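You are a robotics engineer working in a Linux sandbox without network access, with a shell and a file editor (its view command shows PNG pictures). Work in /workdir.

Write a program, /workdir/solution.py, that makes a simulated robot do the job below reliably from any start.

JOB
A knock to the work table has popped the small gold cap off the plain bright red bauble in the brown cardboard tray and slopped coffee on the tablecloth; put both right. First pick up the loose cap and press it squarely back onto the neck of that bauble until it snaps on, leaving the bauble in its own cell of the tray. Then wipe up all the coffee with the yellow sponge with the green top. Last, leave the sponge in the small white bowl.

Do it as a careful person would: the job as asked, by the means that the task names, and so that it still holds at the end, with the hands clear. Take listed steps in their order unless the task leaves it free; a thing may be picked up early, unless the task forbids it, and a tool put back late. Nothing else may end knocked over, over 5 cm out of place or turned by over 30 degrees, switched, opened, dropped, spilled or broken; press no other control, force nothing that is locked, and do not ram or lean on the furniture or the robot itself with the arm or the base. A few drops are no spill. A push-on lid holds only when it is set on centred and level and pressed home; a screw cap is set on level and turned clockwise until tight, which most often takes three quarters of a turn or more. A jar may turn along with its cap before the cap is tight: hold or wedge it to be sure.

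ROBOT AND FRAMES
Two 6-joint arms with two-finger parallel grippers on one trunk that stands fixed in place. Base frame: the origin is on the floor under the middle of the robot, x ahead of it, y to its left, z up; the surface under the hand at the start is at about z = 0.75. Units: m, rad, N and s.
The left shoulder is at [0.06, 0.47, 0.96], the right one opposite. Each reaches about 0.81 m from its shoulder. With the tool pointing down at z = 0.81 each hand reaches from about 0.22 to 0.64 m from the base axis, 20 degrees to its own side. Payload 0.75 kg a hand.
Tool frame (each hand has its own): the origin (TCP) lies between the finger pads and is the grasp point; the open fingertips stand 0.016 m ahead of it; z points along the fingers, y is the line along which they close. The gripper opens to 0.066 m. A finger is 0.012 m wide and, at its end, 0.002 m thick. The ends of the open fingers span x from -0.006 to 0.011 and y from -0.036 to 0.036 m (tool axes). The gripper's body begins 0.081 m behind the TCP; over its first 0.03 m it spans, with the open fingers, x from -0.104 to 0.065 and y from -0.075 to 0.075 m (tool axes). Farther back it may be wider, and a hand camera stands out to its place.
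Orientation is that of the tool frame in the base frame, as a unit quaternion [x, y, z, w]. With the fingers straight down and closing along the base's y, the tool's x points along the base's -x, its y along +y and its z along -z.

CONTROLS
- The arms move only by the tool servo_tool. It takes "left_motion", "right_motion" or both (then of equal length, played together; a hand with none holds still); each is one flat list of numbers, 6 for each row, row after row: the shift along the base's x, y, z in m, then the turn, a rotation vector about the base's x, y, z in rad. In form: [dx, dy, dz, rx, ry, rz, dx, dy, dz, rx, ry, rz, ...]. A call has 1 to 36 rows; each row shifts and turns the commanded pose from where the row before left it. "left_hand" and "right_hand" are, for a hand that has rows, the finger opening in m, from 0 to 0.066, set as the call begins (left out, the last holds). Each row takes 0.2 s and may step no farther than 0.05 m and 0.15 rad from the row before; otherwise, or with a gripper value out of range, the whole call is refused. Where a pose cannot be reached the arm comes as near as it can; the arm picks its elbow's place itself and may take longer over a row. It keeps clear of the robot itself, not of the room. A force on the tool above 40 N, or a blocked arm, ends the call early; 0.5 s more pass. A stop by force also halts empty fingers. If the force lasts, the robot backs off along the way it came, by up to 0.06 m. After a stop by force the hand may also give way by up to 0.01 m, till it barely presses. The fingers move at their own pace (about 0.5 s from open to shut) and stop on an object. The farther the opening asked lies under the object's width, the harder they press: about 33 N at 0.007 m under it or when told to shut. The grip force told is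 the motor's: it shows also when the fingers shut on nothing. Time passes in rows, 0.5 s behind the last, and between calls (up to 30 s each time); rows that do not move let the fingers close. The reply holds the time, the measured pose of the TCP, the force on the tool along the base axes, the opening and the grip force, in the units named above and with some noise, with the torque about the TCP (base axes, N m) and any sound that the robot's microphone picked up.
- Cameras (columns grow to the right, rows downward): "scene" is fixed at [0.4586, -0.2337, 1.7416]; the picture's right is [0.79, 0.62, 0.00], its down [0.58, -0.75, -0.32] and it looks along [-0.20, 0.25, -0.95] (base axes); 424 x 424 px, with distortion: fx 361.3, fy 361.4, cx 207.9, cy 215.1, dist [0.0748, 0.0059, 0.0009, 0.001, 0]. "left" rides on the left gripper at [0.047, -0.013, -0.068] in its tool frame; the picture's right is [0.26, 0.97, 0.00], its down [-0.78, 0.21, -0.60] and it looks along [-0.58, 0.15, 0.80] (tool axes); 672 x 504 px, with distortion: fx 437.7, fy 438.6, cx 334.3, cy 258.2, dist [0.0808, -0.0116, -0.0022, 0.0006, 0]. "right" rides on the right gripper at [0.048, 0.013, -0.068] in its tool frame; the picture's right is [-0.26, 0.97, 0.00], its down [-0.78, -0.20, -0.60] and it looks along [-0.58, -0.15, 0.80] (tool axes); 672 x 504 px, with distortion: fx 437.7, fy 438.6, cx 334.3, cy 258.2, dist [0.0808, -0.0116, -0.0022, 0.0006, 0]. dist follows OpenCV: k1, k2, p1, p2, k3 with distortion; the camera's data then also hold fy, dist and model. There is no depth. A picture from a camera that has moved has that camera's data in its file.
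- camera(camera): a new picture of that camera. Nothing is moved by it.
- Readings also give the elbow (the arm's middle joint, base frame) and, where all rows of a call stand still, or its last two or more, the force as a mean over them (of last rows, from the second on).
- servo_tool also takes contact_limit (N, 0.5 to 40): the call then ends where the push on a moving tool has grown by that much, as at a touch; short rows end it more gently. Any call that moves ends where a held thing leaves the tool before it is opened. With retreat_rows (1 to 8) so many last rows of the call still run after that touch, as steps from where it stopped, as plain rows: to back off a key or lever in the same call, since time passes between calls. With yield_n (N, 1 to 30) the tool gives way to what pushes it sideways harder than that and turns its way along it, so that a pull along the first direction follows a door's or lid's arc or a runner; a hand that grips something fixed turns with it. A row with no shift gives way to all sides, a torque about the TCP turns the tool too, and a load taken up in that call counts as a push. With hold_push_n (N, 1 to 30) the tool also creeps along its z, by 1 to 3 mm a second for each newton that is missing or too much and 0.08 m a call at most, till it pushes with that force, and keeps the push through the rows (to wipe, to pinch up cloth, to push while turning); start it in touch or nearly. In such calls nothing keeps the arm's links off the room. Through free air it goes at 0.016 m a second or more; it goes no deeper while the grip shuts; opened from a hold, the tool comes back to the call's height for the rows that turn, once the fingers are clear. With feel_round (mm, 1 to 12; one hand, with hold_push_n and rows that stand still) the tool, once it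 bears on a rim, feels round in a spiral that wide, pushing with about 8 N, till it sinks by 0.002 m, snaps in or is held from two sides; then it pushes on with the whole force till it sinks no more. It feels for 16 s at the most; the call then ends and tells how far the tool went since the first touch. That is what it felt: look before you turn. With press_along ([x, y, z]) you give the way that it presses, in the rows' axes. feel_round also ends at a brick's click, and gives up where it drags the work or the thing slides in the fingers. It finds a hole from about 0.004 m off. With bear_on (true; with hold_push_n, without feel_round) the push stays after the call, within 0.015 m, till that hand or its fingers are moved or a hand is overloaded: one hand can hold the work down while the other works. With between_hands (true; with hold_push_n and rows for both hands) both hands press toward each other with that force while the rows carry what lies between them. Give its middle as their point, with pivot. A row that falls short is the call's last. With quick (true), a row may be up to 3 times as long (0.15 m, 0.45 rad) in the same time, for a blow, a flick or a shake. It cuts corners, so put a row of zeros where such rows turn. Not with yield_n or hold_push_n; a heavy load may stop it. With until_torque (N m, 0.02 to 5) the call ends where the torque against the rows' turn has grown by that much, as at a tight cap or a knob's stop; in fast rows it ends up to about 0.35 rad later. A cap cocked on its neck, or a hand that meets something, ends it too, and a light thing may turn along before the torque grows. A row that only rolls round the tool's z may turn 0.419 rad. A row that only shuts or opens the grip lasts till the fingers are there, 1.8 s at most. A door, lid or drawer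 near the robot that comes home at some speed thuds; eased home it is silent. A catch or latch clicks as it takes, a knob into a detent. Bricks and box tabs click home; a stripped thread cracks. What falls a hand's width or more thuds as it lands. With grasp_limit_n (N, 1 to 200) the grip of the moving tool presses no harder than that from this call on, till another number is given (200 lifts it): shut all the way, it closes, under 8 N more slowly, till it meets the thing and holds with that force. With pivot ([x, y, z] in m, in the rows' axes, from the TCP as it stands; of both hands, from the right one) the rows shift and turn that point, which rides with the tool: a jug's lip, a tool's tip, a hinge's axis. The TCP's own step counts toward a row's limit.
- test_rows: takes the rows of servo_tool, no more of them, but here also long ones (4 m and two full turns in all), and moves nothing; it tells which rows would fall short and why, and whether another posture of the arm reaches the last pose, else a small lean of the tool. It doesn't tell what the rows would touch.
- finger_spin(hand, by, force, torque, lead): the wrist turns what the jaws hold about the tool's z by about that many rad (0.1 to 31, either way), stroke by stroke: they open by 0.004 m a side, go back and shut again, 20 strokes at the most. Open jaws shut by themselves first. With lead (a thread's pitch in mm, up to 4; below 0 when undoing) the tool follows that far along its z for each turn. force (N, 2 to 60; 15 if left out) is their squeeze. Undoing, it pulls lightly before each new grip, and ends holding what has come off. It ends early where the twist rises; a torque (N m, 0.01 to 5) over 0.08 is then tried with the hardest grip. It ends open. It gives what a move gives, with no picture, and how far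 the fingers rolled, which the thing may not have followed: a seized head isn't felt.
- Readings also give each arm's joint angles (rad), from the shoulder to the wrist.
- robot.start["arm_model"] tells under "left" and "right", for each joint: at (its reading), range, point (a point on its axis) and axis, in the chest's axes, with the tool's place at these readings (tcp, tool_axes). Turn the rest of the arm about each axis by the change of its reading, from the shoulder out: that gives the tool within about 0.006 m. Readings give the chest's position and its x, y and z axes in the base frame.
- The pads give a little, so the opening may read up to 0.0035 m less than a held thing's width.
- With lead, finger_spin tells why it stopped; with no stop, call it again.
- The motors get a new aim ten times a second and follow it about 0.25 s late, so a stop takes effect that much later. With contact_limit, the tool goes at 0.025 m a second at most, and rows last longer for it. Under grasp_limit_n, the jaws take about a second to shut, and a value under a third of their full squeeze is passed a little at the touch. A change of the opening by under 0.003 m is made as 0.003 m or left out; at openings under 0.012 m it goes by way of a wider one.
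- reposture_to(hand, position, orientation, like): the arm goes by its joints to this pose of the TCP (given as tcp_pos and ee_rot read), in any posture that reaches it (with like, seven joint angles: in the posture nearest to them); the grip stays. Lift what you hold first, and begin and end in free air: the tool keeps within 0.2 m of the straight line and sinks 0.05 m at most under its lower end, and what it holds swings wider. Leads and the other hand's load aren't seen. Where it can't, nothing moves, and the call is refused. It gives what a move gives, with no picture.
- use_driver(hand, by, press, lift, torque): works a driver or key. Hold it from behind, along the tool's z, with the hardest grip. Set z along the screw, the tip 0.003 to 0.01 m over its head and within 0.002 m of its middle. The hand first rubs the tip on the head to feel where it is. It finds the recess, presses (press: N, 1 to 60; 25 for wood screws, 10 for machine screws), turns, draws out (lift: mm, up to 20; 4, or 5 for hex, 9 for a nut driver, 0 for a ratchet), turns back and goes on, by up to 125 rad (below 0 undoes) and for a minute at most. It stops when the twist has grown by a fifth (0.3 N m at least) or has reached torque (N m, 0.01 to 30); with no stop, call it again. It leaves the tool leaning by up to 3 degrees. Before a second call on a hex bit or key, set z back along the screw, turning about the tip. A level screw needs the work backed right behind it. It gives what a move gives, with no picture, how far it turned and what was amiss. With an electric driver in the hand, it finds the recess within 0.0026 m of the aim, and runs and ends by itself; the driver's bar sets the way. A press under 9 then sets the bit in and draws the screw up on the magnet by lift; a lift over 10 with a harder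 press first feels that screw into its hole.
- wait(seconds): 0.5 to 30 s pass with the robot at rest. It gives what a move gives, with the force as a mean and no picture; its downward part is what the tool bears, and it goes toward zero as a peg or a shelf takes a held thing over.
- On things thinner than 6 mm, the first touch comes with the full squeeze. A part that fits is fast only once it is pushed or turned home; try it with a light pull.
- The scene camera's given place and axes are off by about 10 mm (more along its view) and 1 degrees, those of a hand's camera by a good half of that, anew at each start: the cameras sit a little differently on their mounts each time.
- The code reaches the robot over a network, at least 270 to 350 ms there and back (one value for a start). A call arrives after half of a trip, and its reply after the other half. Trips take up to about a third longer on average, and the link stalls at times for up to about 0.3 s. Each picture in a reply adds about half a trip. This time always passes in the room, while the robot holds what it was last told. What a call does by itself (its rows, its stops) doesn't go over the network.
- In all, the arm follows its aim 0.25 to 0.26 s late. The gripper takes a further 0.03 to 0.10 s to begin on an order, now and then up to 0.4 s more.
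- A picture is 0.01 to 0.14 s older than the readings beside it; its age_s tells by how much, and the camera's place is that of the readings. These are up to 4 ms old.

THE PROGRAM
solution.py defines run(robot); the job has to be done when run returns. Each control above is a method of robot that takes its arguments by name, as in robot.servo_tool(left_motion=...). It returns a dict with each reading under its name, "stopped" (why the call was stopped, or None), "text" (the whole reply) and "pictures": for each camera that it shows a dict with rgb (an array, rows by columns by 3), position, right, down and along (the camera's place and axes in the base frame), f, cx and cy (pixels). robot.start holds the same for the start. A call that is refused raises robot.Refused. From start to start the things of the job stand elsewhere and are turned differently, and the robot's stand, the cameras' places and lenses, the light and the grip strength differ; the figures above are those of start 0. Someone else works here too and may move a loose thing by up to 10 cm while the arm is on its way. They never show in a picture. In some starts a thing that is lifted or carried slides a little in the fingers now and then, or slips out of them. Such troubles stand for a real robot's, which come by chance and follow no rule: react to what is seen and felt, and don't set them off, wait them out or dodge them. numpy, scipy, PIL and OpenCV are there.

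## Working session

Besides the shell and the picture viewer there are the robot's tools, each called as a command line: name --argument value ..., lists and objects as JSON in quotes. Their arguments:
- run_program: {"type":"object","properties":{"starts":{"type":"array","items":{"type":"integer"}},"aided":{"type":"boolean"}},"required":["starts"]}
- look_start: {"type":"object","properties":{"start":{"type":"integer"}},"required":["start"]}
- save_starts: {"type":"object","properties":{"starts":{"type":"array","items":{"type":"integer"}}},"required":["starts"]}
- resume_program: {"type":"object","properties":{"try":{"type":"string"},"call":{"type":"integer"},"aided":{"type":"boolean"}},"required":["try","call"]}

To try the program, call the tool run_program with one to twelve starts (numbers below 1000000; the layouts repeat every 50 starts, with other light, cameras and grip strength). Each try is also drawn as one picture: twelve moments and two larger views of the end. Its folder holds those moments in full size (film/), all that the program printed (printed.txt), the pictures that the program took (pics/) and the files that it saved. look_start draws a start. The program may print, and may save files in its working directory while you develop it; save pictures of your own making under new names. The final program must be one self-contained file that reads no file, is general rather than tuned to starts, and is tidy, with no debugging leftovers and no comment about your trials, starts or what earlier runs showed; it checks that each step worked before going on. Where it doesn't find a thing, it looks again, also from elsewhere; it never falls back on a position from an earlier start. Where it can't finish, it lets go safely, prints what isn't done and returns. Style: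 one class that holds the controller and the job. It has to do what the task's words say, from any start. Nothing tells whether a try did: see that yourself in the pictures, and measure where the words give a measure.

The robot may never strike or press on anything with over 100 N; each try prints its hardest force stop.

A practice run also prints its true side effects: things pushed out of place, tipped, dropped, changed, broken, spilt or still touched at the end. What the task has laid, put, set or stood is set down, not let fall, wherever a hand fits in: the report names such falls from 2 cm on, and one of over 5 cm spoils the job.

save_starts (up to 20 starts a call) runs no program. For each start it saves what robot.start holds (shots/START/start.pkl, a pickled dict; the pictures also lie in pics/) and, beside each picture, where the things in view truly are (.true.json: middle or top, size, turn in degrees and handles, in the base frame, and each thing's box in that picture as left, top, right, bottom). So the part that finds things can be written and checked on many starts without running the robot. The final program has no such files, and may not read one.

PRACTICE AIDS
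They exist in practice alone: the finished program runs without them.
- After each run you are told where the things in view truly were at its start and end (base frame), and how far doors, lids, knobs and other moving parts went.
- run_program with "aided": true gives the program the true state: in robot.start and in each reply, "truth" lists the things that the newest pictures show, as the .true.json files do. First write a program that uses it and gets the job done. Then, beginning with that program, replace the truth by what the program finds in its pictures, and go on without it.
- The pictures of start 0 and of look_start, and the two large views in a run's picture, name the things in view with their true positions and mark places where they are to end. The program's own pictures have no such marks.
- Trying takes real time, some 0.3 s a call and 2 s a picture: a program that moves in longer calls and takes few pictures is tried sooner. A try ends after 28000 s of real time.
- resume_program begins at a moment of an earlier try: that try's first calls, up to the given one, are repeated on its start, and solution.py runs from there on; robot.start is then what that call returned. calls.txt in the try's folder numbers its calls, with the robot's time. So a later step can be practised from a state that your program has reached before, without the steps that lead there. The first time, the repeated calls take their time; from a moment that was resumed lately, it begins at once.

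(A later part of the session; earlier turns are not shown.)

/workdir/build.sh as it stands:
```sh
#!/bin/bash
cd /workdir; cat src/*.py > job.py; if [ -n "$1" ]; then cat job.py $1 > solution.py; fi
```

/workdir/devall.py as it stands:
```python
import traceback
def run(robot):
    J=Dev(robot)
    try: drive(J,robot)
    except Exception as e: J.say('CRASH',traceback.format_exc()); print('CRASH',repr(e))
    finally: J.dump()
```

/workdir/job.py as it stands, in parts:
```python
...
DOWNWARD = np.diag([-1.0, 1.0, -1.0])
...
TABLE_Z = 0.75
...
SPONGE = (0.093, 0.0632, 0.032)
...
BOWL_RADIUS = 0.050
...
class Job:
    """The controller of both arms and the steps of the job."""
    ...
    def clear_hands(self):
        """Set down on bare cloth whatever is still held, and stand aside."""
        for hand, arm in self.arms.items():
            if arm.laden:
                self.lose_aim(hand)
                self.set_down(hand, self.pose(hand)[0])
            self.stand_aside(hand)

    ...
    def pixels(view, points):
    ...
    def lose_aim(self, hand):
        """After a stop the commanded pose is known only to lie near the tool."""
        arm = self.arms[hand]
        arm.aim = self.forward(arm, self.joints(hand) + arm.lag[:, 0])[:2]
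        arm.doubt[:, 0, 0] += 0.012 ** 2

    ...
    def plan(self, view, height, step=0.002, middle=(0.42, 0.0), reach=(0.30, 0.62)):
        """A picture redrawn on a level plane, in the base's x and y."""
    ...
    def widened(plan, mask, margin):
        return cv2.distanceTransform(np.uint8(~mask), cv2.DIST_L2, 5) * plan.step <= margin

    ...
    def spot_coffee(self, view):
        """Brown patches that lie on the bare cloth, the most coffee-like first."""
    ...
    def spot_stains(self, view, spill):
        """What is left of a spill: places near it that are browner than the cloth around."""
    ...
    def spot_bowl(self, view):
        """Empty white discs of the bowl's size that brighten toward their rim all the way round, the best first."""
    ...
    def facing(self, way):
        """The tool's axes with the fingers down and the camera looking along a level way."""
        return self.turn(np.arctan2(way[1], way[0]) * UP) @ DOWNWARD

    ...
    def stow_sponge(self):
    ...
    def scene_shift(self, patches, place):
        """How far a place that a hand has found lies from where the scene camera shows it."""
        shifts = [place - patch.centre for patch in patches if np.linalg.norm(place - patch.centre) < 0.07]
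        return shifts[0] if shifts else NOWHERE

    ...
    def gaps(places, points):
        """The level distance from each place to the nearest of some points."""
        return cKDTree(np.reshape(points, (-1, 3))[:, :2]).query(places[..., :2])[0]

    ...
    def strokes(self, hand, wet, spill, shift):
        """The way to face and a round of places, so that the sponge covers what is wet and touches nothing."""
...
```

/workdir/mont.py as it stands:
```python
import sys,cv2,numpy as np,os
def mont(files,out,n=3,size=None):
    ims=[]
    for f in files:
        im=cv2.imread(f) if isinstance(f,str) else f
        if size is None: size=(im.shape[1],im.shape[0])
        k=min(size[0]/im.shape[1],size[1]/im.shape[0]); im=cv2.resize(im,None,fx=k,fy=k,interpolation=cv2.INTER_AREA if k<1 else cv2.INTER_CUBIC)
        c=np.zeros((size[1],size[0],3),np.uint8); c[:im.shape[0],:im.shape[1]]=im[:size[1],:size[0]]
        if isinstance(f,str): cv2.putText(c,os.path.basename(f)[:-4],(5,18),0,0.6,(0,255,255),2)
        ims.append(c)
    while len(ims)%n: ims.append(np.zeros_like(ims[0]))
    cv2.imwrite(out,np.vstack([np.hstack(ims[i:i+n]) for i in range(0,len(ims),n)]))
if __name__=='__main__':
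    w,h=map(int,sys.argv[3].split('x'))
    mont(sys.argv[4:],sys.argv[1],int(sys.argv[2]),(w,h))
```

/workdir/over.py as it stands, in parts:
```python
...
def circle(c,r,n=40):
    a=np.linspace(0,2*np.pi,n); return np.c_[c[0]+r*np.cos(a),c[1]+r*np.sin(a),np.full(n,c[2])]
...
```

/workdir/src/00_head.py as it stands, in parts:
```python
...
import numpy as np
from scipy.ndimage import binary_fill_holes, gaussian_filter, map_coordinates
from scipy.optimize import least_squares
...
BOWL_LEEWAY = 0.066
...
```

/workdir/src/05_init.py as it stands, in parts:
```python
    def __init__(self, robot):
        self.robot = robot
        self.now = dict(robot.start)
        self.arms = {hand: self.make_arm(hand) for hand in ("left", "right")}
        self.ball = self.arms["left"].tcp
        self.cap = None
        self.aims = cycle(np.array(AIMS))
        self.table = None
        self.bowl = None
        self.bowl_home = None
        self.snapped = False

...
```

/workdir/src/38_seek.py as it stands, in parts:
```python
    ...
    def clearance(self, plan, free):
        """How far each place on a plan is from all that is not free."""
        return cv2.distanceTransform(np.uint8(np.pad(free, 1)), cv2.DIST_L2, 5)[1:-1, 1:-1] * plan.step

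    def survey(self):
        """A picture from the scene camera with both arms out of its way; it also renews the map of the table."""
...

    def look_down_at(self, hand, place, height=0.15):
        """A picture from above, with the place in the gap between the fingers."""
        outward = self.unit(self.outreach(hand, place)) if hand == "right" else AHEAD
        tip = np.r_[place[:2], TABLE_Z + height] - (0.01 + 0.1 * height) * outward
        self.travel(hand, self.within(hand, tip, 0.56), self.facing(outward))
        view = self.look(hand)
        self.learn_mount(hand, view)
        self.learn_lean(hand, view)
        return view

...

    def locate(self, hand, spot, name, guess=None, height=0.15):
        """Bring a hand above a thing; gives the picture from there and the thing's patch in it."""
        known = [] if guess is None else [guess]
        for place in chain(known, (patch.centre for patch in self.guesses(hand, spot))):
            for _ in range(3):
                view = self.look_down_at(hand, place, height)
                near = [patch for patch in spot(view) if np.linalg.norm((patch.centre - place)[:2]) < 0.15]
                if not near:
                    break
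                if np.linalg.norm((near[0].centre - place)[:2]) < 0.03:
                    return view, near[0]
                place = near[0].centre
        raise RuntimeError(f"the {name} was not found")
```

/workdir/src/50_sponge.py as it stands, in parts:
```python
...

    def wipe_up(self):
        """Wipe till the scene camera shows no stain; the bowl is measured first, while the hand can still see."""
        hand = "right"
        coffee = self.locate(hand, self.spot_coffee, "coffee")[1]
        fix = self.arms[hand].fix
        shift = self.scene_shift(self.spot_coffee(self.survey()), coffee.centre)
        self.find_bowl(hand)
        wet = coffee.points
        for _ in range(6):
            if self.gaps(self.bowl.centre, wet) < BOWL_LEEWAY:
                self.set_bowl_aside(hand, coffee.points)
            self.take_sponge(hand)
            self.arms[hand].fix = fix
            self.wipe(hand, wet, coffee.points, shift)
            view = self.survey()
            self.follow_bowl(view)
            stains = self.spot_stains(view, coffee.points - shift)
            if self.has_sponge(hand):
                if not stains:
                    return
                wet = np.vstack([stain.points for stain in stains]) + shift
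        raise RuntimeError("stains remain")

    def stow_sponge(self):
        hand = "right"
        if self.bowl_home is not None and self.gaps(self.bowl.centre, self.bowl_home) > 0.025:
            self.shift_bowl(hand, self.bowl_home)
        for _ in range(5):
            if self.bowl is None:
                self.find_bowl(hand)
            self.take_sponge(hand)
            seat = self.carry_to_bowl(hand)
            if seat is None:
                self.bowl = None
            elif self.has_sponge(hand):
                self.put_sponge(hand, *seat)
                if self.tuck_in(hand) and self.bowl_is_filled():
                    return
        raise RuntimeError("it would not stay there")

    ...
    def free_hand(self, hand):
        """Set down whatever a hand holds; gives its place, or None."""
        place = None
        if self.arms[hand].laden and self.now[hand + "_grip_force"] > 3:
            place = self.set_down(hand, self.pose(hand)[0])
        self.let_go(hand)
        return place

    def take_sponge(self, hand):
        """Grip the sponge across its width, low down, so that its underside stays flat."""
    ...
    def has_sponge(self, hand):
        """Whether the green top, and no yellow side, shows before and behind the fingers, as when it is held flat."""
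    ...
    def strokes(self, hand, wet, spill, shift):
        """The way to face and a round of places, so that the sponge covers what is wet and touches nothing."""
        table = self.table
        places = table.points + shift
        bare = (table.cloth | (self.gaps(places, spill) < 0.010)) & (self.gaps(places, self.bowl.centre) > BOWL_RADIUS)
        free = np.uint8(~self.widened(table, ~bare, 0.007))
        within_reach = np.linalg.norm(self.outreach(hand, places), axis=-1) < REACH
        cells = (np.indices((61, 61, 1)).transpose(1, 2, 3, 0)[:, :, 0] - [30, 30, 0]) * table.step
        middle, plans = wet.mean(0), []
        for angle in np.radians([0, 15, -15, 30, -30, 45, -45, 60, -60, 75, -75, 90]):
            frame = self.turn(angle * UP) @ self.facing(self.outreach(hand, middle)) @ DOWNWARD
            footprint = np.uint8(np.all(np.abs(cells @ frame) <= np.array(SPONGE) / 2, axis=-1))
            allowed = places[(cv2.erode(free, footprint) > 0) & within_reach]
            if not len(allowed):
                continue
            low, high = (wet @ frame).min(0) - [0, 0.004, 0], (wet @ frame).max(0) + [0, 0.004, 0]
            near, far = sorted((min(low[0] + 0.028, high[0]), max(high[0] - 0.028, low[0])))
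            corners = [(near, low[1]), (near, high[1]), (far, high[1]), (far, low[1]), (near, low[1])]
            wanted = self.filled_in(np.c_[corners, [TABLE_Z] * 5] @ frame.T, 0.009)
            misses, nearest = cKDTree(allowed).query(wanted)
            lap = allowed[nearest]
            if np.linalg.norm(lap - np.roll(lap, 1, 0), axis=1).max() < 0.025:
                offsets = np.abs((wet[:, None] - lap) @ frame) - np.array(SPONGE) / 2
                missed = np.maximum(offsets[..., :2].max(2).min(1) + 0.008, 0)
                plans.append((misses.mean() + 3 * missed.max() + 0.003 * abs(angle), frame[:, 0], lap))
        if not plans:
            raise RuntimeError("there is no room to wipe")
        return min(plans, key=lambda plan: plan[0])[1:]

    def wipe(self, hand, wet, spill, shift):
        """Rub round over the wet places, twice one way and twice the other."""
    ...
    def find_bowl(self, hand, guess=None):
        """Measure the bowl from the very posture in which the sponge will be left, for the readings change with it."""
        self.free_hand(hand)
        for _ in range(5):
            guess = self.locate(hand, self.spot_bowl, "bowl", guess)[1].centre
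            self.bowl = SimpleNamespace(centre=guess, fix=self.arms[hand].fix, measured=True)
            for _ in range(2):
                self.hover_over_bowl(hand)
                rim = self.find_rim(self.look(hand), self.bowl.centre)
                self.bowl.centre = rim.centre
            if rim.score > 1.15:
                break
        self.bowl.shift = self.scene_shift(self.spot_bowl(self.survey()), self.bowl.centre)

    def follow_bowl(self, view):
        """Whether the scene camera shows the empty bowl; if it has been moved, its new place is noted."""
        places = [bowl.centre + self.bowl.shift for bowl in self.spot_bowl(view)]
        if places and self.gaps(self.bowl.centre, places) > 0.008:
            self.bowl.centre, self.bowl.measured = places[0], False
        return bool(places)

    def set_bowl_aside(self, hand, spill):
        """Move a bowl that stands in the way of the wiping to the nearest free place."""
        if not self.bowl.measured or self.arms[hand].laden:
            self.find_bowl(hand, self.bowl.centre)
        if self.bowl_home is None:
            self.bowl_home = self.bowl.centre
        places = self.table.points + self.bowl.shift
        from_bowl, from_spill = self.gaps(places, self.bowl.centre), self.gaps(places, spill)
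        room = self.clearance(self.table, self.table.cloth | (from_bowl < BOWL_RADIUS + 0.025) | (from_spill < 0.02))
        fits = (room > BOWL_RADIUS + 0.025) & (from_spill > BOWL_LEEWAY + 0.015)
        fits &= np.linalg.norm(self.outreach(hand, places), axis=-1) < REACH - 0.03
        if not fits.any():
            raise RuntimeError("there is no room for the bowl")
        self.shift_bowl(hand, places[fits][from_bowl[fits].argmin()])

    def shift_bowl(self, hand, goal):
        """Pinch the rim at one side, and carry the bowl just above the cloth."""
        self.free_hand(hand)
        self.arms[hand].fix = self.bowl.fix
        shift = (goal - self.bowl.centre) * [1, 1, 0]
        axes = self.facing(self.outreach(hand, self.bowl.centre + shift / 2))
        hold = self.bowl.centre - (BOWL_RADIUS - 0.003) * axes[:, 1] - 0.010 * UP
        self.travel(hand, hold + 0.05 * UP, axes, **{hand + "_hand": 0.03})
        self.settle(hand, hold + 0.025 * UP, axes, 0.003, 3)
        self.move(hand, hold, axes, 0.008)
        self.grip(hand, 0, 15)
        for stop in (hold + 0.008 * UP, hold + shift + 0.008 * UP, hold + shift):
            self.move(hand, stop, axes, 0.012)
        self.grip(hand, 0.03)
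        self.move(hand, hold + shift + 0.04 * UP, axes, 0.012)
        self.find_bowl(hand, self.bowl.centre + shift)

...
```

```bash
cd /workdir; grep -v '   \.' runs/051_start244/log.txt | grep -vE 'find_vertical|  look|find_sponge|dents' | sed 's/way=\[[^]]*\]//g; s/length=[^ ]* width=[^ ]*//g; s/  */ /g' | cut -c1-150; grep -A12 '> shift_bowl' runs/051_start244/log.txt | grep '   \.' | cut -c1-120
```

```text
t79 > locate (right spot_coffee coffee)
t79 spot_bowl ({centre=[ 406.8 -188.7 799. ] score=0.8536})
t79 spot_coffee ({centre=[403.2 -45.8 750. ] score=0.611})
t87 spot_coffee ({centre=[413.6 -55.4 750. ] score=0.6248})
t87 locate (view {centre=[413.6 -55.4 750. ] score=0.6248})
t94 spot_bowl ({centre=[ 406.8 -188.8 799. ] score=0.8637})
t94 spot_coffee ({centre=[403.1 -45. 750. ] score=0.6127})
t94 scene_shift [ 10.5 -10.4 0. ]
t96 > locate (right spot_bowl bowl None)
t96 spot_bowl ({centre=[ 406.7 -188.9 799. ] score=0.858})
t96 spot_bowl ({centre=[ 406.7 -188.9 799. ] score=0.858})
t103 spot_bowl ({centre=[ 416.8 -194.7 799. ] score=0.9842} {centre=[ 402.1 -200.8 799. ] score=0.7773})
t103 locate (view {centre=[ 416.8 -194.7 799. ] score=0.9842})
t109 find_rim {centre=[ 426.8 -199.7 807. ] score=0.7303}
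t114 find_rim {centre=[ 444.8 -192.7 795. ] score=0.7316}
t114 > locate (right spot_bowl bowl [ 416.8 -194.7 799. ])
t118 spot_bowl ({centre=[ 422.3 -133.8 799. ] score=0.6595})
t122 spot_bowl ({centre=[ 431.7 -100.1 799. ] score=0.8279} {centre=[ 422.2 -113.3 799. ] score=0.786})
t126 spot_bowl ({centre=[430.4 -99.8 799. ] score=0.9036} {centre=[ 422.1 -109. 799. ] score=0.7587})
t126 locate (view {centre=[430.4 -99.8 799. ] score=0.9036})
t134 find_rim {centre=[428.4 -97.8 799. ] score=1.615}
t141 find_rim {centre=[428.4 -97.8 799. ] score=1.861}
t148 spot_bowl ({centre=[419.7 -92.3 799. ] score=0.9263})
t148 spot_bowl ({centre=[419.7 -92.3 799. ] score=0.9263})
t148 scene_shift [ 8.7 -5.5 0. ]
t152 SHIFT tip [ 249.4 -498.6 1036.3] {'g bowl': ([428, -96, 774], 0)}
t158 SHIFT tip [ 459.1 -139.4 827. ] {'g bowl': ([428, -96, 774], 0)}
t161 SHIFT tip [ 461.2 -132.4 812.6] {'g bowl': ([428, -96, 774], 0)}
t164 SHIFT tip [ 459. -132.7 788.9] {'g bowl': ([428, -96, 774], 0)}
t167 SHIFT tip [ 458.7 -131.4 789.5] {'g bowl': ([424, -100, 775], 1)}
t170 SHIFT tip [ 460.7 -131.8 797.5] {'g bowl': ([428, -102, 778], 7)}
t174 SHIFT tip [ 448.4 -212.1 799.6] {'g bowl': ([417, -183, 778], 9)}
t176 SHIFT tip [ 450.1 -216.3 792.4] {'g bowl': ([417, -185, 776], 3)}
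t178 SHIFT tip [ 450.3 -215.7 792.3] {'g bowl': ([418, -186, 774], 0)}
t182 SHIFT tip [ 446.8 -214.4 825.6] {'g bowl': ([418, -186, 774], 0)}
t184 > locate (right spot_bowl bowl [ 416.7 -179.5 799. ])
t187 spot_bowl ({centre=[ 414.1 -190.2 799. ] score=0.9709})
t187 locate (view {centre=[ 414.1 -190.2 799. ] score=0.9709})
t197 find_rim {centre=[ 418.1 -187.2 801. ] score=3.003}
t202 find_rim {centre=[ 418.1 -186.2 801. ] score=2.665}
t209 spot_bowl ({centre=[ 409.6 -182. 799. ] score=0.8201})
t209 spot_bowl ({centre=[ 409.6 -182. 799. ] score=0.8201})
t209 scene_shift [ 8.6 -4.2 2. ]
t209 > take_sponge (right)
t212 > locate (right spot_sponge sponge None)
t212 spot_bowl ({centre=[ 409.6 -181.8 799. ] score=0.812})
t212 spot_sponge ({centre=[ 336.6 -313.2 782. ] score=-0.0006277} {centre=[ 337.1 -297.9 831. ] score=-0.004614})
t217 spot_sponge ({centre=[ 335. -313. 782.] score=-0.001281})
t217 locate (view {centre=[ 335. -313. 782.] score=-0.001281})
t237 straddle True
t244 has_sponge True
t244 > wipe (right . . [ 10.5 -10.4 0. ])
t290 spot_bowl ({centre=[ 409.4 -181.9 799. ] score=0.8634})
t290 spot_stains ({centre=[411.3 -36.2 750. ] score=0.5796})
t290 has_sponge True
t290 > take_sponge (right)
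t290 has_sponge True
t290 > wipe (right . . [ 10.5 -10.4 0. ])
t290 CRASH Traceback (most recent call last):
 File "solution.py", line 1607, in run
 try: drive(J,robot)
 ~~~~~^^^^^^^^^
 File "solution.py", line 1624, in drive
 J.wipe_up(); J.stow_sponge(); J.clear_hands()
 ~~~~~~~~~^^
 File "solution.py", line 1231, in wipe_up
 self.wipe(hand, wet, coffee.points, shift)
 ~~~~~~~~~^^^^^^^^^^^^^^^^^^^^^^^^^^^^^^^^^
 File "solution.py", line 1580, in g
 r=f(s,*a,**k)
 File "solution.py", line 1398, in wipe
 way, places = self.strokes(hand, wet, spill, shift)
 ~~~~~~~~~~~~^^^^^^^^^^^^^^^^^^^^^^^^^
 File "solution.py", line 1393, in strokes
 raise RuntimeError("there is no room to wipe")
RuntimeError: there is no room to wipe
```

```bash
cd /workdir; cat > t_str.py <<'E'
import pickle,glob,numpy as np,re,cv2,sys
from types import SimpleNamespace
from job import *
from mont import mont
J=Job.__new__(Job); J.arms={'right':SimpleNamespace(points=np.array([[0,0,0],[.06,-.47,.96]]))}
ims=[]
for d in sys.argv[1:]:
    V=pickle.load(open(d+'/views.pkl','rb')); L=open(d+'/log.txt').read().split('\n'); last=scene=None; cof=None; seek=False
    for l in L:
        m=re.search(r'look (\d+) (\w+)',l)
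        if m:
            last=int(m.group(1))
            if m.group(2)=='scene': scene=last
        if 'spot_coffee coffee' in l: seek=True
        if seek and 'locate (view' in l:
            c=np.array(re.search(r'centre=\[([^]]*)',l).group(1).split(),float)/1e3
            cof=min(J.spot_coffee(V[last][2]),key=lambda p:np.linalg.norm(p.centre-c)); seek=False; hv=V[last][2]
        if 'find_rim' in l: bowl=np.array(re.search(r'centre=\[([^]]*)',l).group(1).split(),float)/1e3
        if '> wipe' in l: break
    v=V[scene][2]; shift=J.scene_shift(J.spot_coffee(v),cof.centre); J.table=t=J.plan(v,TABLE_Z); J.bowl=SimpleNamespace(centre=bowl)
    for b in J.spot_bowl(v)[:1]: t.cloth&=J.gaps(t.points,b.centre)>BOWL_RADIUS
    im=np.uint8(np.clip(np.dstack([t.blue,t.green,t.red]),0,1)*255); im[~t.cloth]//=2
    def px(p): return np.round((np.array(p)-shift-t.points[0,0])[...,:2]/t.step).astype(int)
    near=J.gaps(t.points+shift,cof.points)<.010
    im[near&t.cloth]=(255,200,200); im[near&~t.cloth]=(255,100,100)
    try:
        way,lap=J.strokes('right',cof.points,cof.points,shift)
        for p in px(lap): im[p[0],p[1]]=(0,0,255)
        off=np.abs((cof.points[:,None]-lap)@(J.facing(way)@DOWNWARD))-np.array(SPONGE)/2
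        print(d[-3:],'cover margin %.0f'%(-1e3*off[...,:2].max(2).min(1).max()),'angle %.0f'%np.degrees(np.arctan2(way[1],way[0])),len(lap))
    except RuntimeError as e: print(d,e)
    c=px(cof.centre); ims.append(cv2.resize(im[c[0]-70:c[0]+70,c[1]-70:c[1]+70],None,fx=3,fy=3,interpolation=0))
mont(ims,'tmp/a.png',min(4,len(ims)),(420,420))
E
python t_str.py runs/051_start244 runs/050_start222 runs/046_start225 runs/050_start248
```

```text
244 cover margin -10 angle 50 30
222 cover margin 3 angle 121 26
225 cover margin 14 angle 46 28
runs/050_start248 there is no room to wipe
```

View /workdir/tmp/a.png

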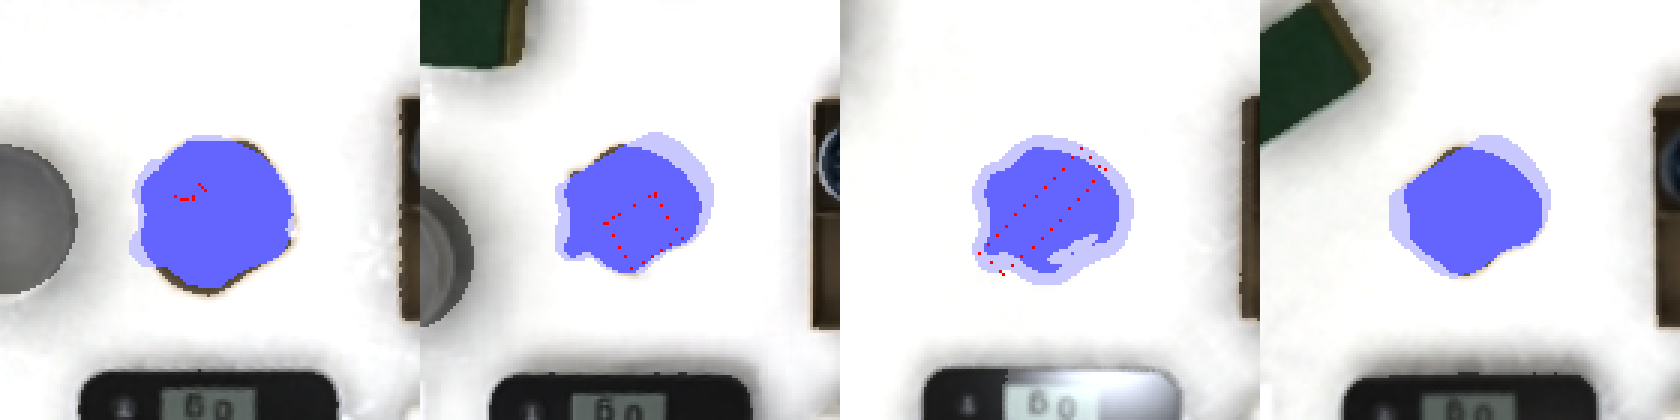

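```bash
cd /workdir; cat > t_cof2.py <<'E'
import pickle,glob,numpy as np,re,cv2,sys
from types import SimpleNamespace
from job import *
from mont import mont
J=Job.__new__(Job); J.arms={'right':SimpleNamespace(points=np.array([[0,0,0],[.06,-.47,.96]]))}
ims=[]
for d in sys.argv[1:]:
    V=pickle.load(open(d+'/views.pkl','rb')); L=open(d+'/log.txt').read().split('\n'); last=scene=None; cof=None; seek=False; S=[]
    for l in L:
        m=re.search(r'look (\d+) (\w+)',l)
        if m:
            last=int(m.group(1))
            if m.group(2)=='scene': S.append(last)
        if 'spot_coffee coffee' in l: seek=True
        if seek and 'locate (view' in l:
            c=np.array(re.search(r'centre=\[([^]]*)',l).group(1).split(),float)/1e3
            cof=min(J.spot_coffee(V[last][2]),key=lambda p:np.linalg.norm(p.centre-c)); seek=False; hv=V[last][2]
        if '> wipe' in l: break
    print(d[-3:],[(round(V[i][1]),[round(p.area*1e4) for p in J.spot_coffee(V[i][2])[:1]]) for i in S],'hand',cof.area*1e4)
    im=hv.rgb[...,::-1].copy()
    for p in J.pixels(hv,cof.points).astype(int): cv2.circle(im,tuple(map(int,p)),1,(255,0,0),-1)
    ims.append(im)
mont(ims,'tmp/a.png',min(3,len(ims)),(504,378))
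E
python t_cof2.py runs/051_start244 runs/050_start222 runs/050_start248
```

```text
244 [(79, [51]), (94, [51]), (96, [51]), (148, [48]), (209, [75]), (212, [76])] hand 54.599999999999994
222 [(10, [53]), (12, [54]), (259, [54]), (290, [54]), (290, [54]), (304, [54]), (307, [54])] hand 44.56
248 [(10, [52]), (12, [52]), (370, [52]), (414, [52]), (414, [52]), (434, [52]), (436, [52])] hand 43.4
```

View /workdir/tmp/a.png

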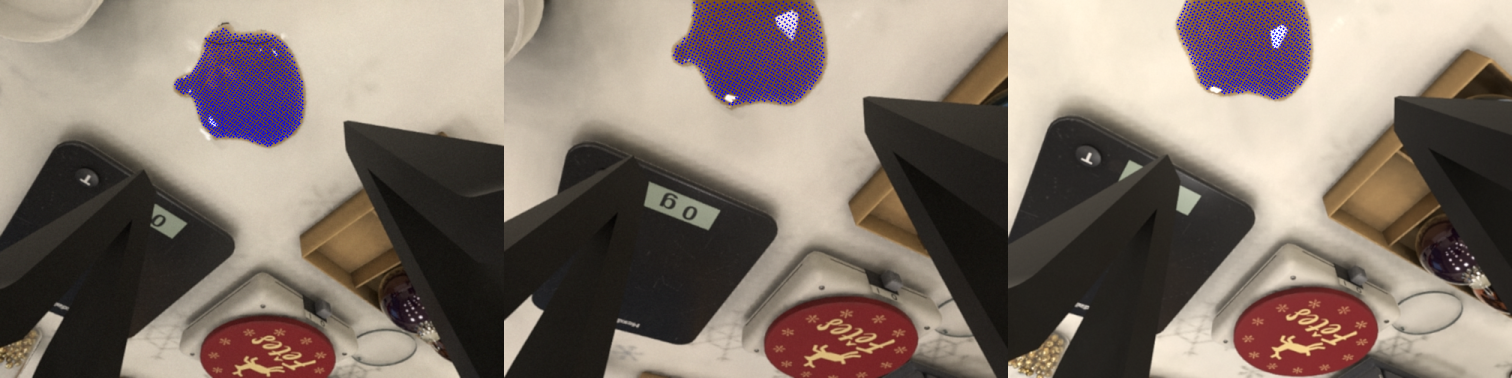

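```bash
cd /workdir; python - <<'E'
p='src/50_sponge.py'; s=open(p).read()
old=s[s.index("    def wipe_up"):s.index("    def stow_sponge")]
new='''    def wipe_up(self):
        """Wipe till the scene camera shows no stain; the bowl is measured first, while the hand can still see."""
        hand = "right"
        coffee = self.locate(hand, self.spot_coffee, "coffee", back=0.025)[1]
        fix, view = self.arms[hand].fix, self.survey()
        shift = self.scene_shift(self.spot_coffee(view), coffee.centre)
        home = [bowl.centre + shift for bowl in self.spot_bowl(view)]
        self.find_bowl(hand)
        spill, wiped = coffee.points, False
        for _ in range(9):
            view = self.survey()
            self.follow_bowl(view)
            if self.gaps(self.bowl.centre, spill) < BOWL_LEEWAY:
                self.set_bowl_aside(hand, spill, home[0] if home else self.bowl.centre)
                continue
            spill = np.vstack([spill] + [patch.points + shift for patch in self.spot_coffee(view)
                                         if self.gaps(patch.centre + shift, spill) < 0.01])
            stains = [stain.points + shift for stain in self.spot_stains(view, spill - shift)]
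            if wiped and not stains:
                return
            self.take_sponge(hand)
            self.arms[hand].fix = fix
            self.wipe(hand, np.vstack(stains) if wiped else spill, spill, shift)
            wiped = self.has_sponge(hand)
        raise RuntimeError("stains remain")

'''
s=s.replace(old,new)
s=s.replace('''        if self.bowl_home is not None and self.gaps(self.bowl.centre, self.bowl_home) > 0.025:
            self.shift_bowl(hand, self.bowl_home)
''','')
s=s.replace('''        bare = (table.cloth | (self.gaps(places, spill) < 0.010)) & (self.gaps(places, self.bowl.centre) > BOWL_RADIUS)
        free = np.uint8(~self.widened(table, ~bare, 0.007))
''','''        bare = binary_closing(table.cloth | (self.gaps(places, spill) < 0.016), np.ones((5, 5)))
        free = np.uint8(~self.widened(table, ~bare | (self.gaps(places, self.bowl.centre) < BOWL_RADIUS), 0.007))
''')
old=s[s.index("    def set_bowl_aside"):s.index("        places = self.table.points + self.bowl.shift")]
new='''    def set_bowl_aside(self, hand, spill, home):
        """Move a bowl that stands in the way of the wiping to a free place, the nearest to where it stood at first."""
        if self.arms[hand].laden or not self.bowl.measured:
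            self.find_bowl(hand, self.bowl.centre)
'''
s=s.replace(old,new)
s=s.replace('''        from_bowl, from_spill = self.gaps(places, self.bowl.centre), self.gaps(places, spill)
        room = self.clearance(self.table, self.table.cloth | (from_bowl < BOWL_RADIUS + 0.025) | (from_spill < 0.02))
        fits = (room > BOWL_RADIUS + 0.025) & (from_spill > BOWL_LEEWAY + 0.015)
''','''        from_bowl, from_spill = self.gaps(places, self.bowl.centre), self.gaps(places, spill)
        room = self.clearance(self.table, self.table.cloth | (from_bowl < BOWL_RADIUS + 0.025) | (from_spill < 0.03))
        fits = (room > BOWL_RADIUS + 0.018) & (from_spill > BOWL_LEEWAY + 0.015)
''')
s=s.replace("self.shift_bowl(hand, places[fits][from_bowl[fits].argmin()])","self.shift_bowl(hand, places[fits][self.gaps(places[fits], home).argmin()])")
s=s.replace('''carry the bowl just above the cloth."""
        self.free_hand(hand)
''','''carry the bowl just above the cloth."""
''')
s=s.replace('self.locate(hand, self.spot_bowl, "bowl", guess)[1]','self.locate(hand, self.spot_bowl, "bowl", guess, 0.015)[1]')
open(p,'w').write(s)
p='src/05_init.py'; s=open(p).read(); s=s.replace("        self.bowl_home = None\n",""); open(p,'w').write(s)
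p='src/00_head.py'; s=open(p).read(); s=s.replace("import binary_fill_holes,","import binary_closing, binary_fill_holes,"); open(p,'w').write(s)
p='src/38_seek.py'; s=open(p).read()
s=s.replace('''    def look_down_at(self, hand, place, height=0.15):
        """A picture from above, with the place in the gap between the fingers."""''','''    def look_down_at(self, hand, place, height=0.15, back=0.0):
        """A picture from above, with the place in the gap between the fingers; wide things need a step back."""''')
s=s.replace("(0.01 + 0.1 * height) * outward","(0.01 + 0.1 * height + back) * outward")
s=s.replace("guess=None, height=0.15):","guess=None, back=0.0):").replace("self.look_down_at(hand, place, height)\n","self.look_down_at(hand, place, back=back)\n")
open(p,'w').write(s)
E
grep -n 'locate(' src/*.py | cut -c1-160; ./build.sh dev.py
sed -i 's/    near=J.gaps(t.points+shift,cof.points)<.010/    cof.points=np.vstack([cof.points]+[p.points+shift for p in J.spot_coffee(v) if J.gaps(p.centre+shift,cof.points)<.01]); near=J.gaps(t.points+shift,cof.points)<.016/' t_str.py
python t_str.py runs/051_start244 runs/050_start2{22,48,42,43,46,47,49,18} runs/049_start24{0,1} runs/046_start225
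```

```text
src/15_arm.py:182:            self.relocate(view, camera)
src/15_arm.py:185:    def relocate(self, view, hand):
src/20_calib.py:65:            self.relocate(view, hand)
src/20_calib.py:72:            self.relocate(view, hand)
src/38_seek.py:69:    def locate(self, hand, spot, name, guess=None, back=0.0):
src/40_cap.py:5:        self.ball = baubles[0].centre if baubles else self.locate("left", self.spot_bauble, "red bauble")[1].centre
src/40_cap.py:25:        view, patch = self.locate(hand, self.spot_cap, "cap", self.cap)
src/40_cap.py:72:        view, patch = self.locate("left", self.spot_bauble, "red bauble", self.ball)
src/50_sponge.py:6:        coffee = self.locate(hand, self.spot_coffee, "coffee", back=0.025)[1]
src/50_sponge.py:64:            view, patch = self.locate(hand, self.spot_sponge, "sponge", guess)
src/50_sponge.py:200:            guess = self.locate(hand, self.spot_bowl, "bowl", guess, 0.015)[1].centre
244 cover margin 19 angle 80 36
222 cover margin 18 angle 45 32
248 cover margin 18 angle 46 28
242 cover margin 16 angle 46 30
243 cover margin 13 angle 46 30
246 cover margin 19 angle 42 32
247 cover margin 19 angle 51 28
249 cover margin 19 angle 51 30
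218 cover margin 20 angle 46 30
240 cover margin 18 angle 70 32
241 cover margin 19 angle 42 32
225 cover margin 14 angle 46 28
```

View /workdir/tmp/a.png

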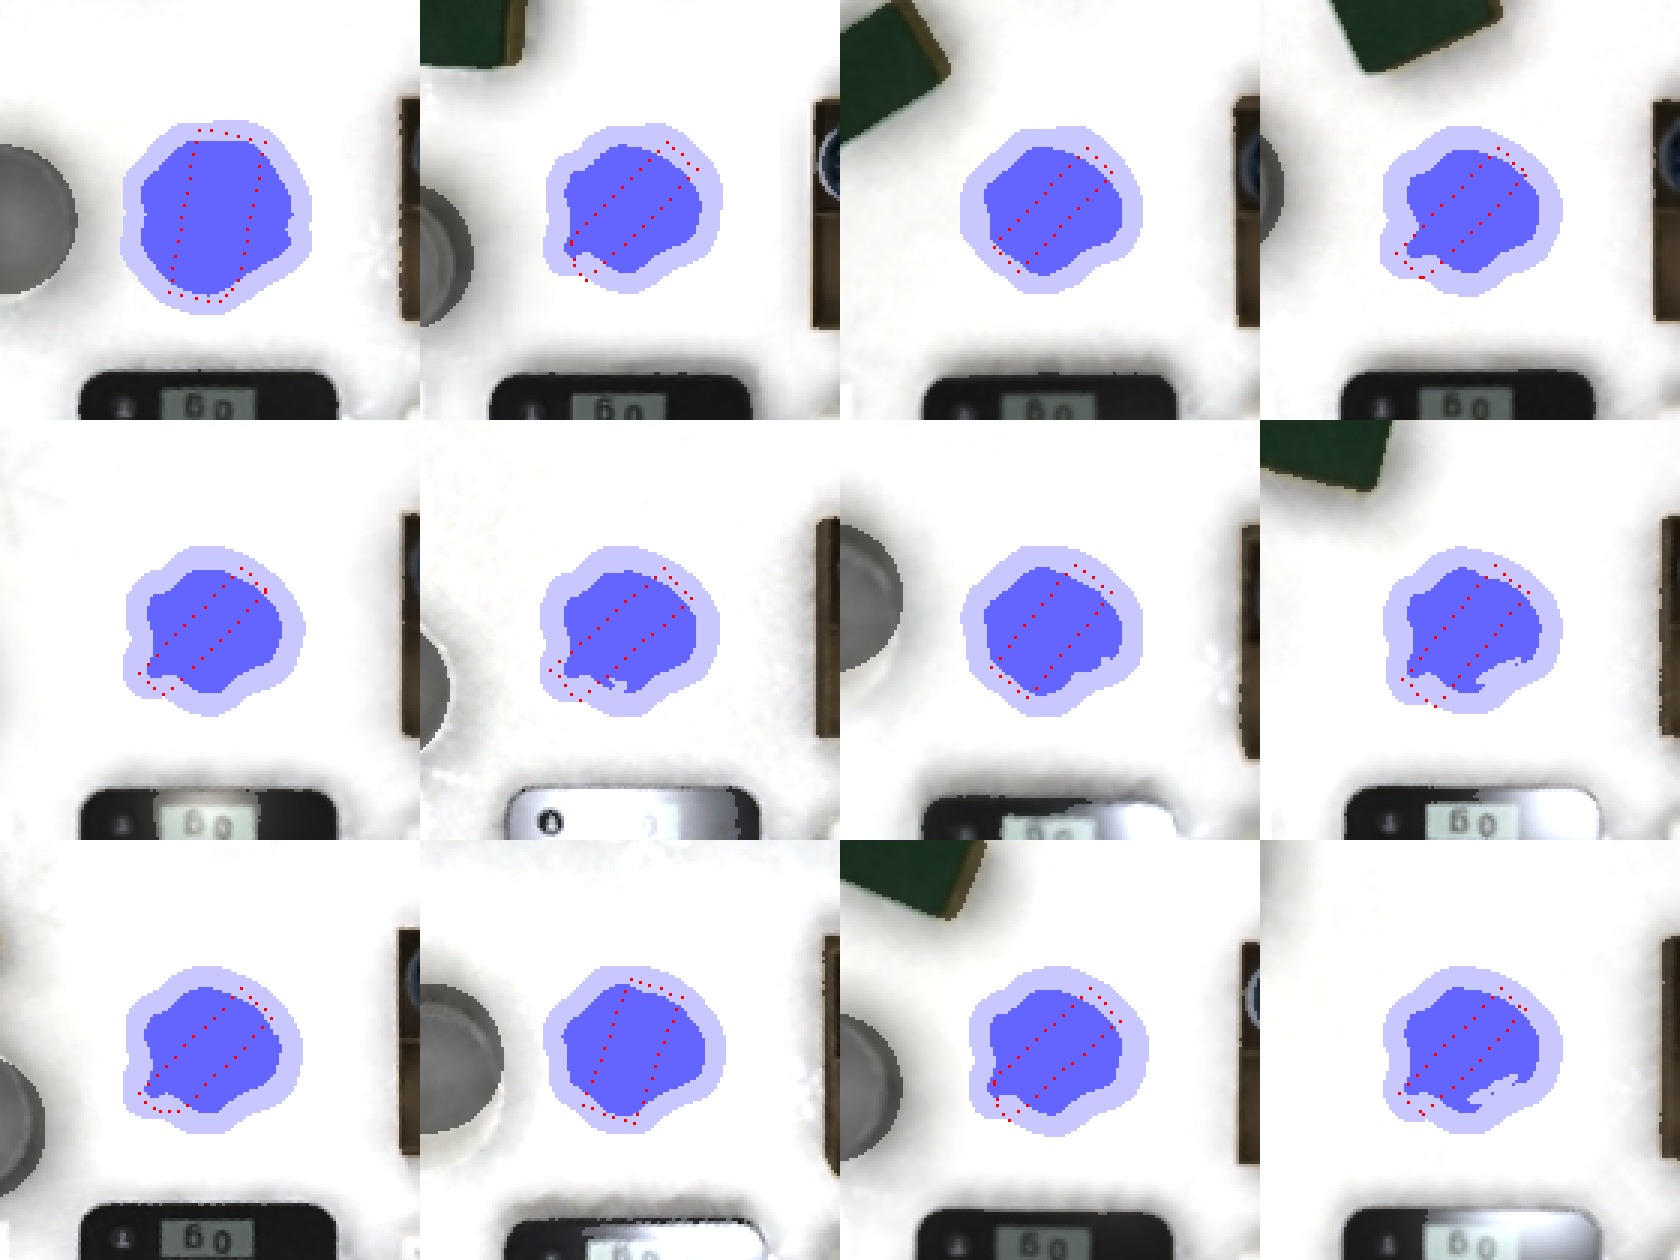

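```bash
cd /workdir
cat > devx.py <<'E'
def drive(J,robot):
    J.lose_aim('right'); J.lose_aim('left')
    J.wipe_up(); J.bowl=None; J.stow_sponge(); J.clear_hands()
E
cat devbase.py devall.py devx.py > dev.py; ./build.sh dev.py; python -c "import job"
```

```text
(no output)
```

resume_program --try "050_start244" --call 39

```text
start 244: the program ran to its end; ended at 429 s after 154 calls; force stops 0; side effects: none; picture: runs/052_start244/film.png
truly, at the start (base frame, m): plain bauble middle [0.374, 0.328, 0.786], turned -90.0 degrees; sponge middle [0.344, -0.318, 0.766]; weighing bowl middle [0.415, -0.193, 0.774], turned -90.0 degrees; bauble cap middle [0.374, 0.112, 0.823], turned -90.0 degrees; bauble cap middle [0.374, 0.184, 0.823], turned -90.0 degrees; bauble cap middle [0.374, 0.256, 0.823], turned -90.0 degrees; bauble cap middle [0.446, 0.184, 0.823], turned -90.0 degrees; plain bauble middle [0.374, 0.112, 0.786], turned -90.0 degrees; plain bauble middle [0.374, 0.184, 0.786], turned -90.0 degrees; bauble cap middle [0.446, 0.256, 0.823], turned -90.0 degrees; plain bauble middle [0.374, 0.256, 0.786], turned -90.0 degrees; plain bauble middle [0.446, 0.184, 0.786], turned -90.0 degrees; bauble cap middle [0.29, 0.07, 0.759], turned -90.0 degrees; bauble tray middle [0.41, 0.22, 0.764], turned -90.0 degrees; plain bauble middle [0.446, 0.256, 0.786], turned -90.0 degrees; bauble cap middle [0.446, 0.328, 0.823], turned -90.0 degrees
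truly, at the end (base frame, m): plain bauble middle [0.373, 0.329, 0.786], turned -90.0 degrees; sponge middle [0.428, -0.196, 0.8]; weighing bowl middle [0.418, -0.205, 0.774], turned -82.0 degrees; bauble cap middle [0.371, 0.33, 0.823], turned -90.0 degrees; bauble cap middle [0.446, 0.328, 0.823], turned -90.0 degrees; bauble cap middle [0.374, 0.256, 0.823], turned -90.0 degrees; plain bauble middle [0.446, 0.328, 0.786], turned -90.0 degrees; plain bauble middle [0.374, 0.256, 0.786], turned -90.0 degrees; bauble cap middle [0.446, 0.256, 0.823], turned -90.0 degrees; bauble cap middle [0.374, 0.184, 0.823], turned -90.0 degrees; plain bauble middle [0.446, 0.256, 0.786], turned -90.0 degrees; cash box key middle [0.52, -0.673, 0.79], turned to 0.0 degrees (shut 0.0, open 90.0); heat press switch middle [0.534, 0.627, 0.771], slid to 0.0 (shut 0.0, open 0.014); white print blank middle [0.545, 0.51, 0.751], turned -90.0 degrees; gift card middle [0.545, -0.46, 0.75], turned -90.0 degrees; engraver switch middle [0.634, 0.337, 0.95], slid to 0.0 (shut 0.0, open 0.014)
truly, parts that move: cash box key turns from 0 (shut) to 90 (open) degrees: 0 at the start, 0 to 0 on the way, 0 at the end; engraver switch slides from 0 (shut) to 14 (open) mm: 0 at the start, 0 to 0 on the way, 0 at the end; heat press switch slides from 0 (shut) to 14 (open) mm: 0 at the start, 0 to 0 on the way, 0 at the end; kitchen scale tare button slides from 0 (shut) to 2 (open) mm: -0 at the start, -0 to -0 on the way, -0 at the end; turntable switch slides from 0 (shut) to 14 (open) mm: 0 at the start, 0 to 0 on the way, 0 at the end; turntable plate turns from 0 (shut) to 360 (open) degrees: 0 at the start, 0 to 0 on the way, 0 at the end; cash box lid turns from 0 (shut) to 105 (open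) degrees: -0 at the start, -0 to -0 on the way, -0 at the end
```

```bash
cd /workdir; grep -v '   \.' runs/052_start244/log.txt | grep -vE 'find_vertical|  look|spot_bowl|spot_sponge|spot_coffee|locate' | sed 's/way=\[[^]]*\]//g; s/  */ /g' | cut -c1-150 | awk '{k=$2; if(k=="find_sponge"&&k==p) next; p=k; print}'
```

```text
t94 scene_shift [ 12.7 -11.1 0. ]
t115 find_rim {centre=[ 423.7 -200.9 807. ] score=0.7336}
t124 find_rim {centre=[ 441.7 -195.9 801. ] score=0.7512}
t150 find_rim {centre=[429.1 -97.1 799. ] score=1.8}
t156 find_rim {centre=[429.1 -97.1 799. ] score=1.558}
t164 scene_shift [ 9.3 -4.9 0. ]
t206 find_rim {centre=[ 417.6 -205.3 801. ] score=2.585}
t211 find_rim {centre=[ 418.6 -205.3 801. ] score=2.539}
t217 scene_shift [ 8.5 -4.7 2. ]
t217 spot_stains ({centre=[404.5 -41.7 750. ] length=0.1137 width=0.1087 score=0.5941})
t217 > take_sponge (right)
t226 find_sponge {centre=[ 341.2 -319.9 779.6] up=[ 1.9 -7.9 1000. ]}
t241 dents [-0.1 0. ]
t244 dents [ 0. -0.]
t244 straddle True
t251 has_sponge True
t251 > wipe (right . . [ 12.7 -11.1 0. ])
t298 has_sponge True
t306 spot_stains ()
t306 > set_down (right [ 307.2 -499.9 890.9])
t313 > leave_sponge (right 0.782)
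t321 set_down [ 308. -500. 750.]
t341 find_rim {centre=[ 418.3 -206.5 801. ] score=2.596}
t346 find_rim {centre=[ 417.3 -206.5 801. ] score=2.682}
t353 scene_shift [ 7.6 -5.1 2. ]
t353 > take_sponge (right)
t360 find_sponge {centre=[ 301.2 -499.7 779.6] up=[-13.6 -14.4 999.8]}
t374 dents [ 0. -0.]
t377 dents [-0. 0.]
t377 straddle True
t384 has_sponge True
t384 > carry_to_bowl (right)
t398 rim_beneath True
t398 carry_to_bowl ([ 417.3 -206.5 810. ] .)
t398 has_sponge True
t398 > put_sponge [ 417.3 -206.5 801. ]
t406 find_sponge {centre=[ 417.3 -208. 829.8] up=[ -5.4 -5. 1000. ]}
t415 > leave_sponge (right 0.833)
t420 > tuck_in (right)
t423 find_sponge {centre=[ 421.5 -204.7 810.7] up=[-534.8 -443.7 719.1]}
t423 tuck_in True
t423 > bowl_is_filled ()
t429 bowl_is_filled True
```

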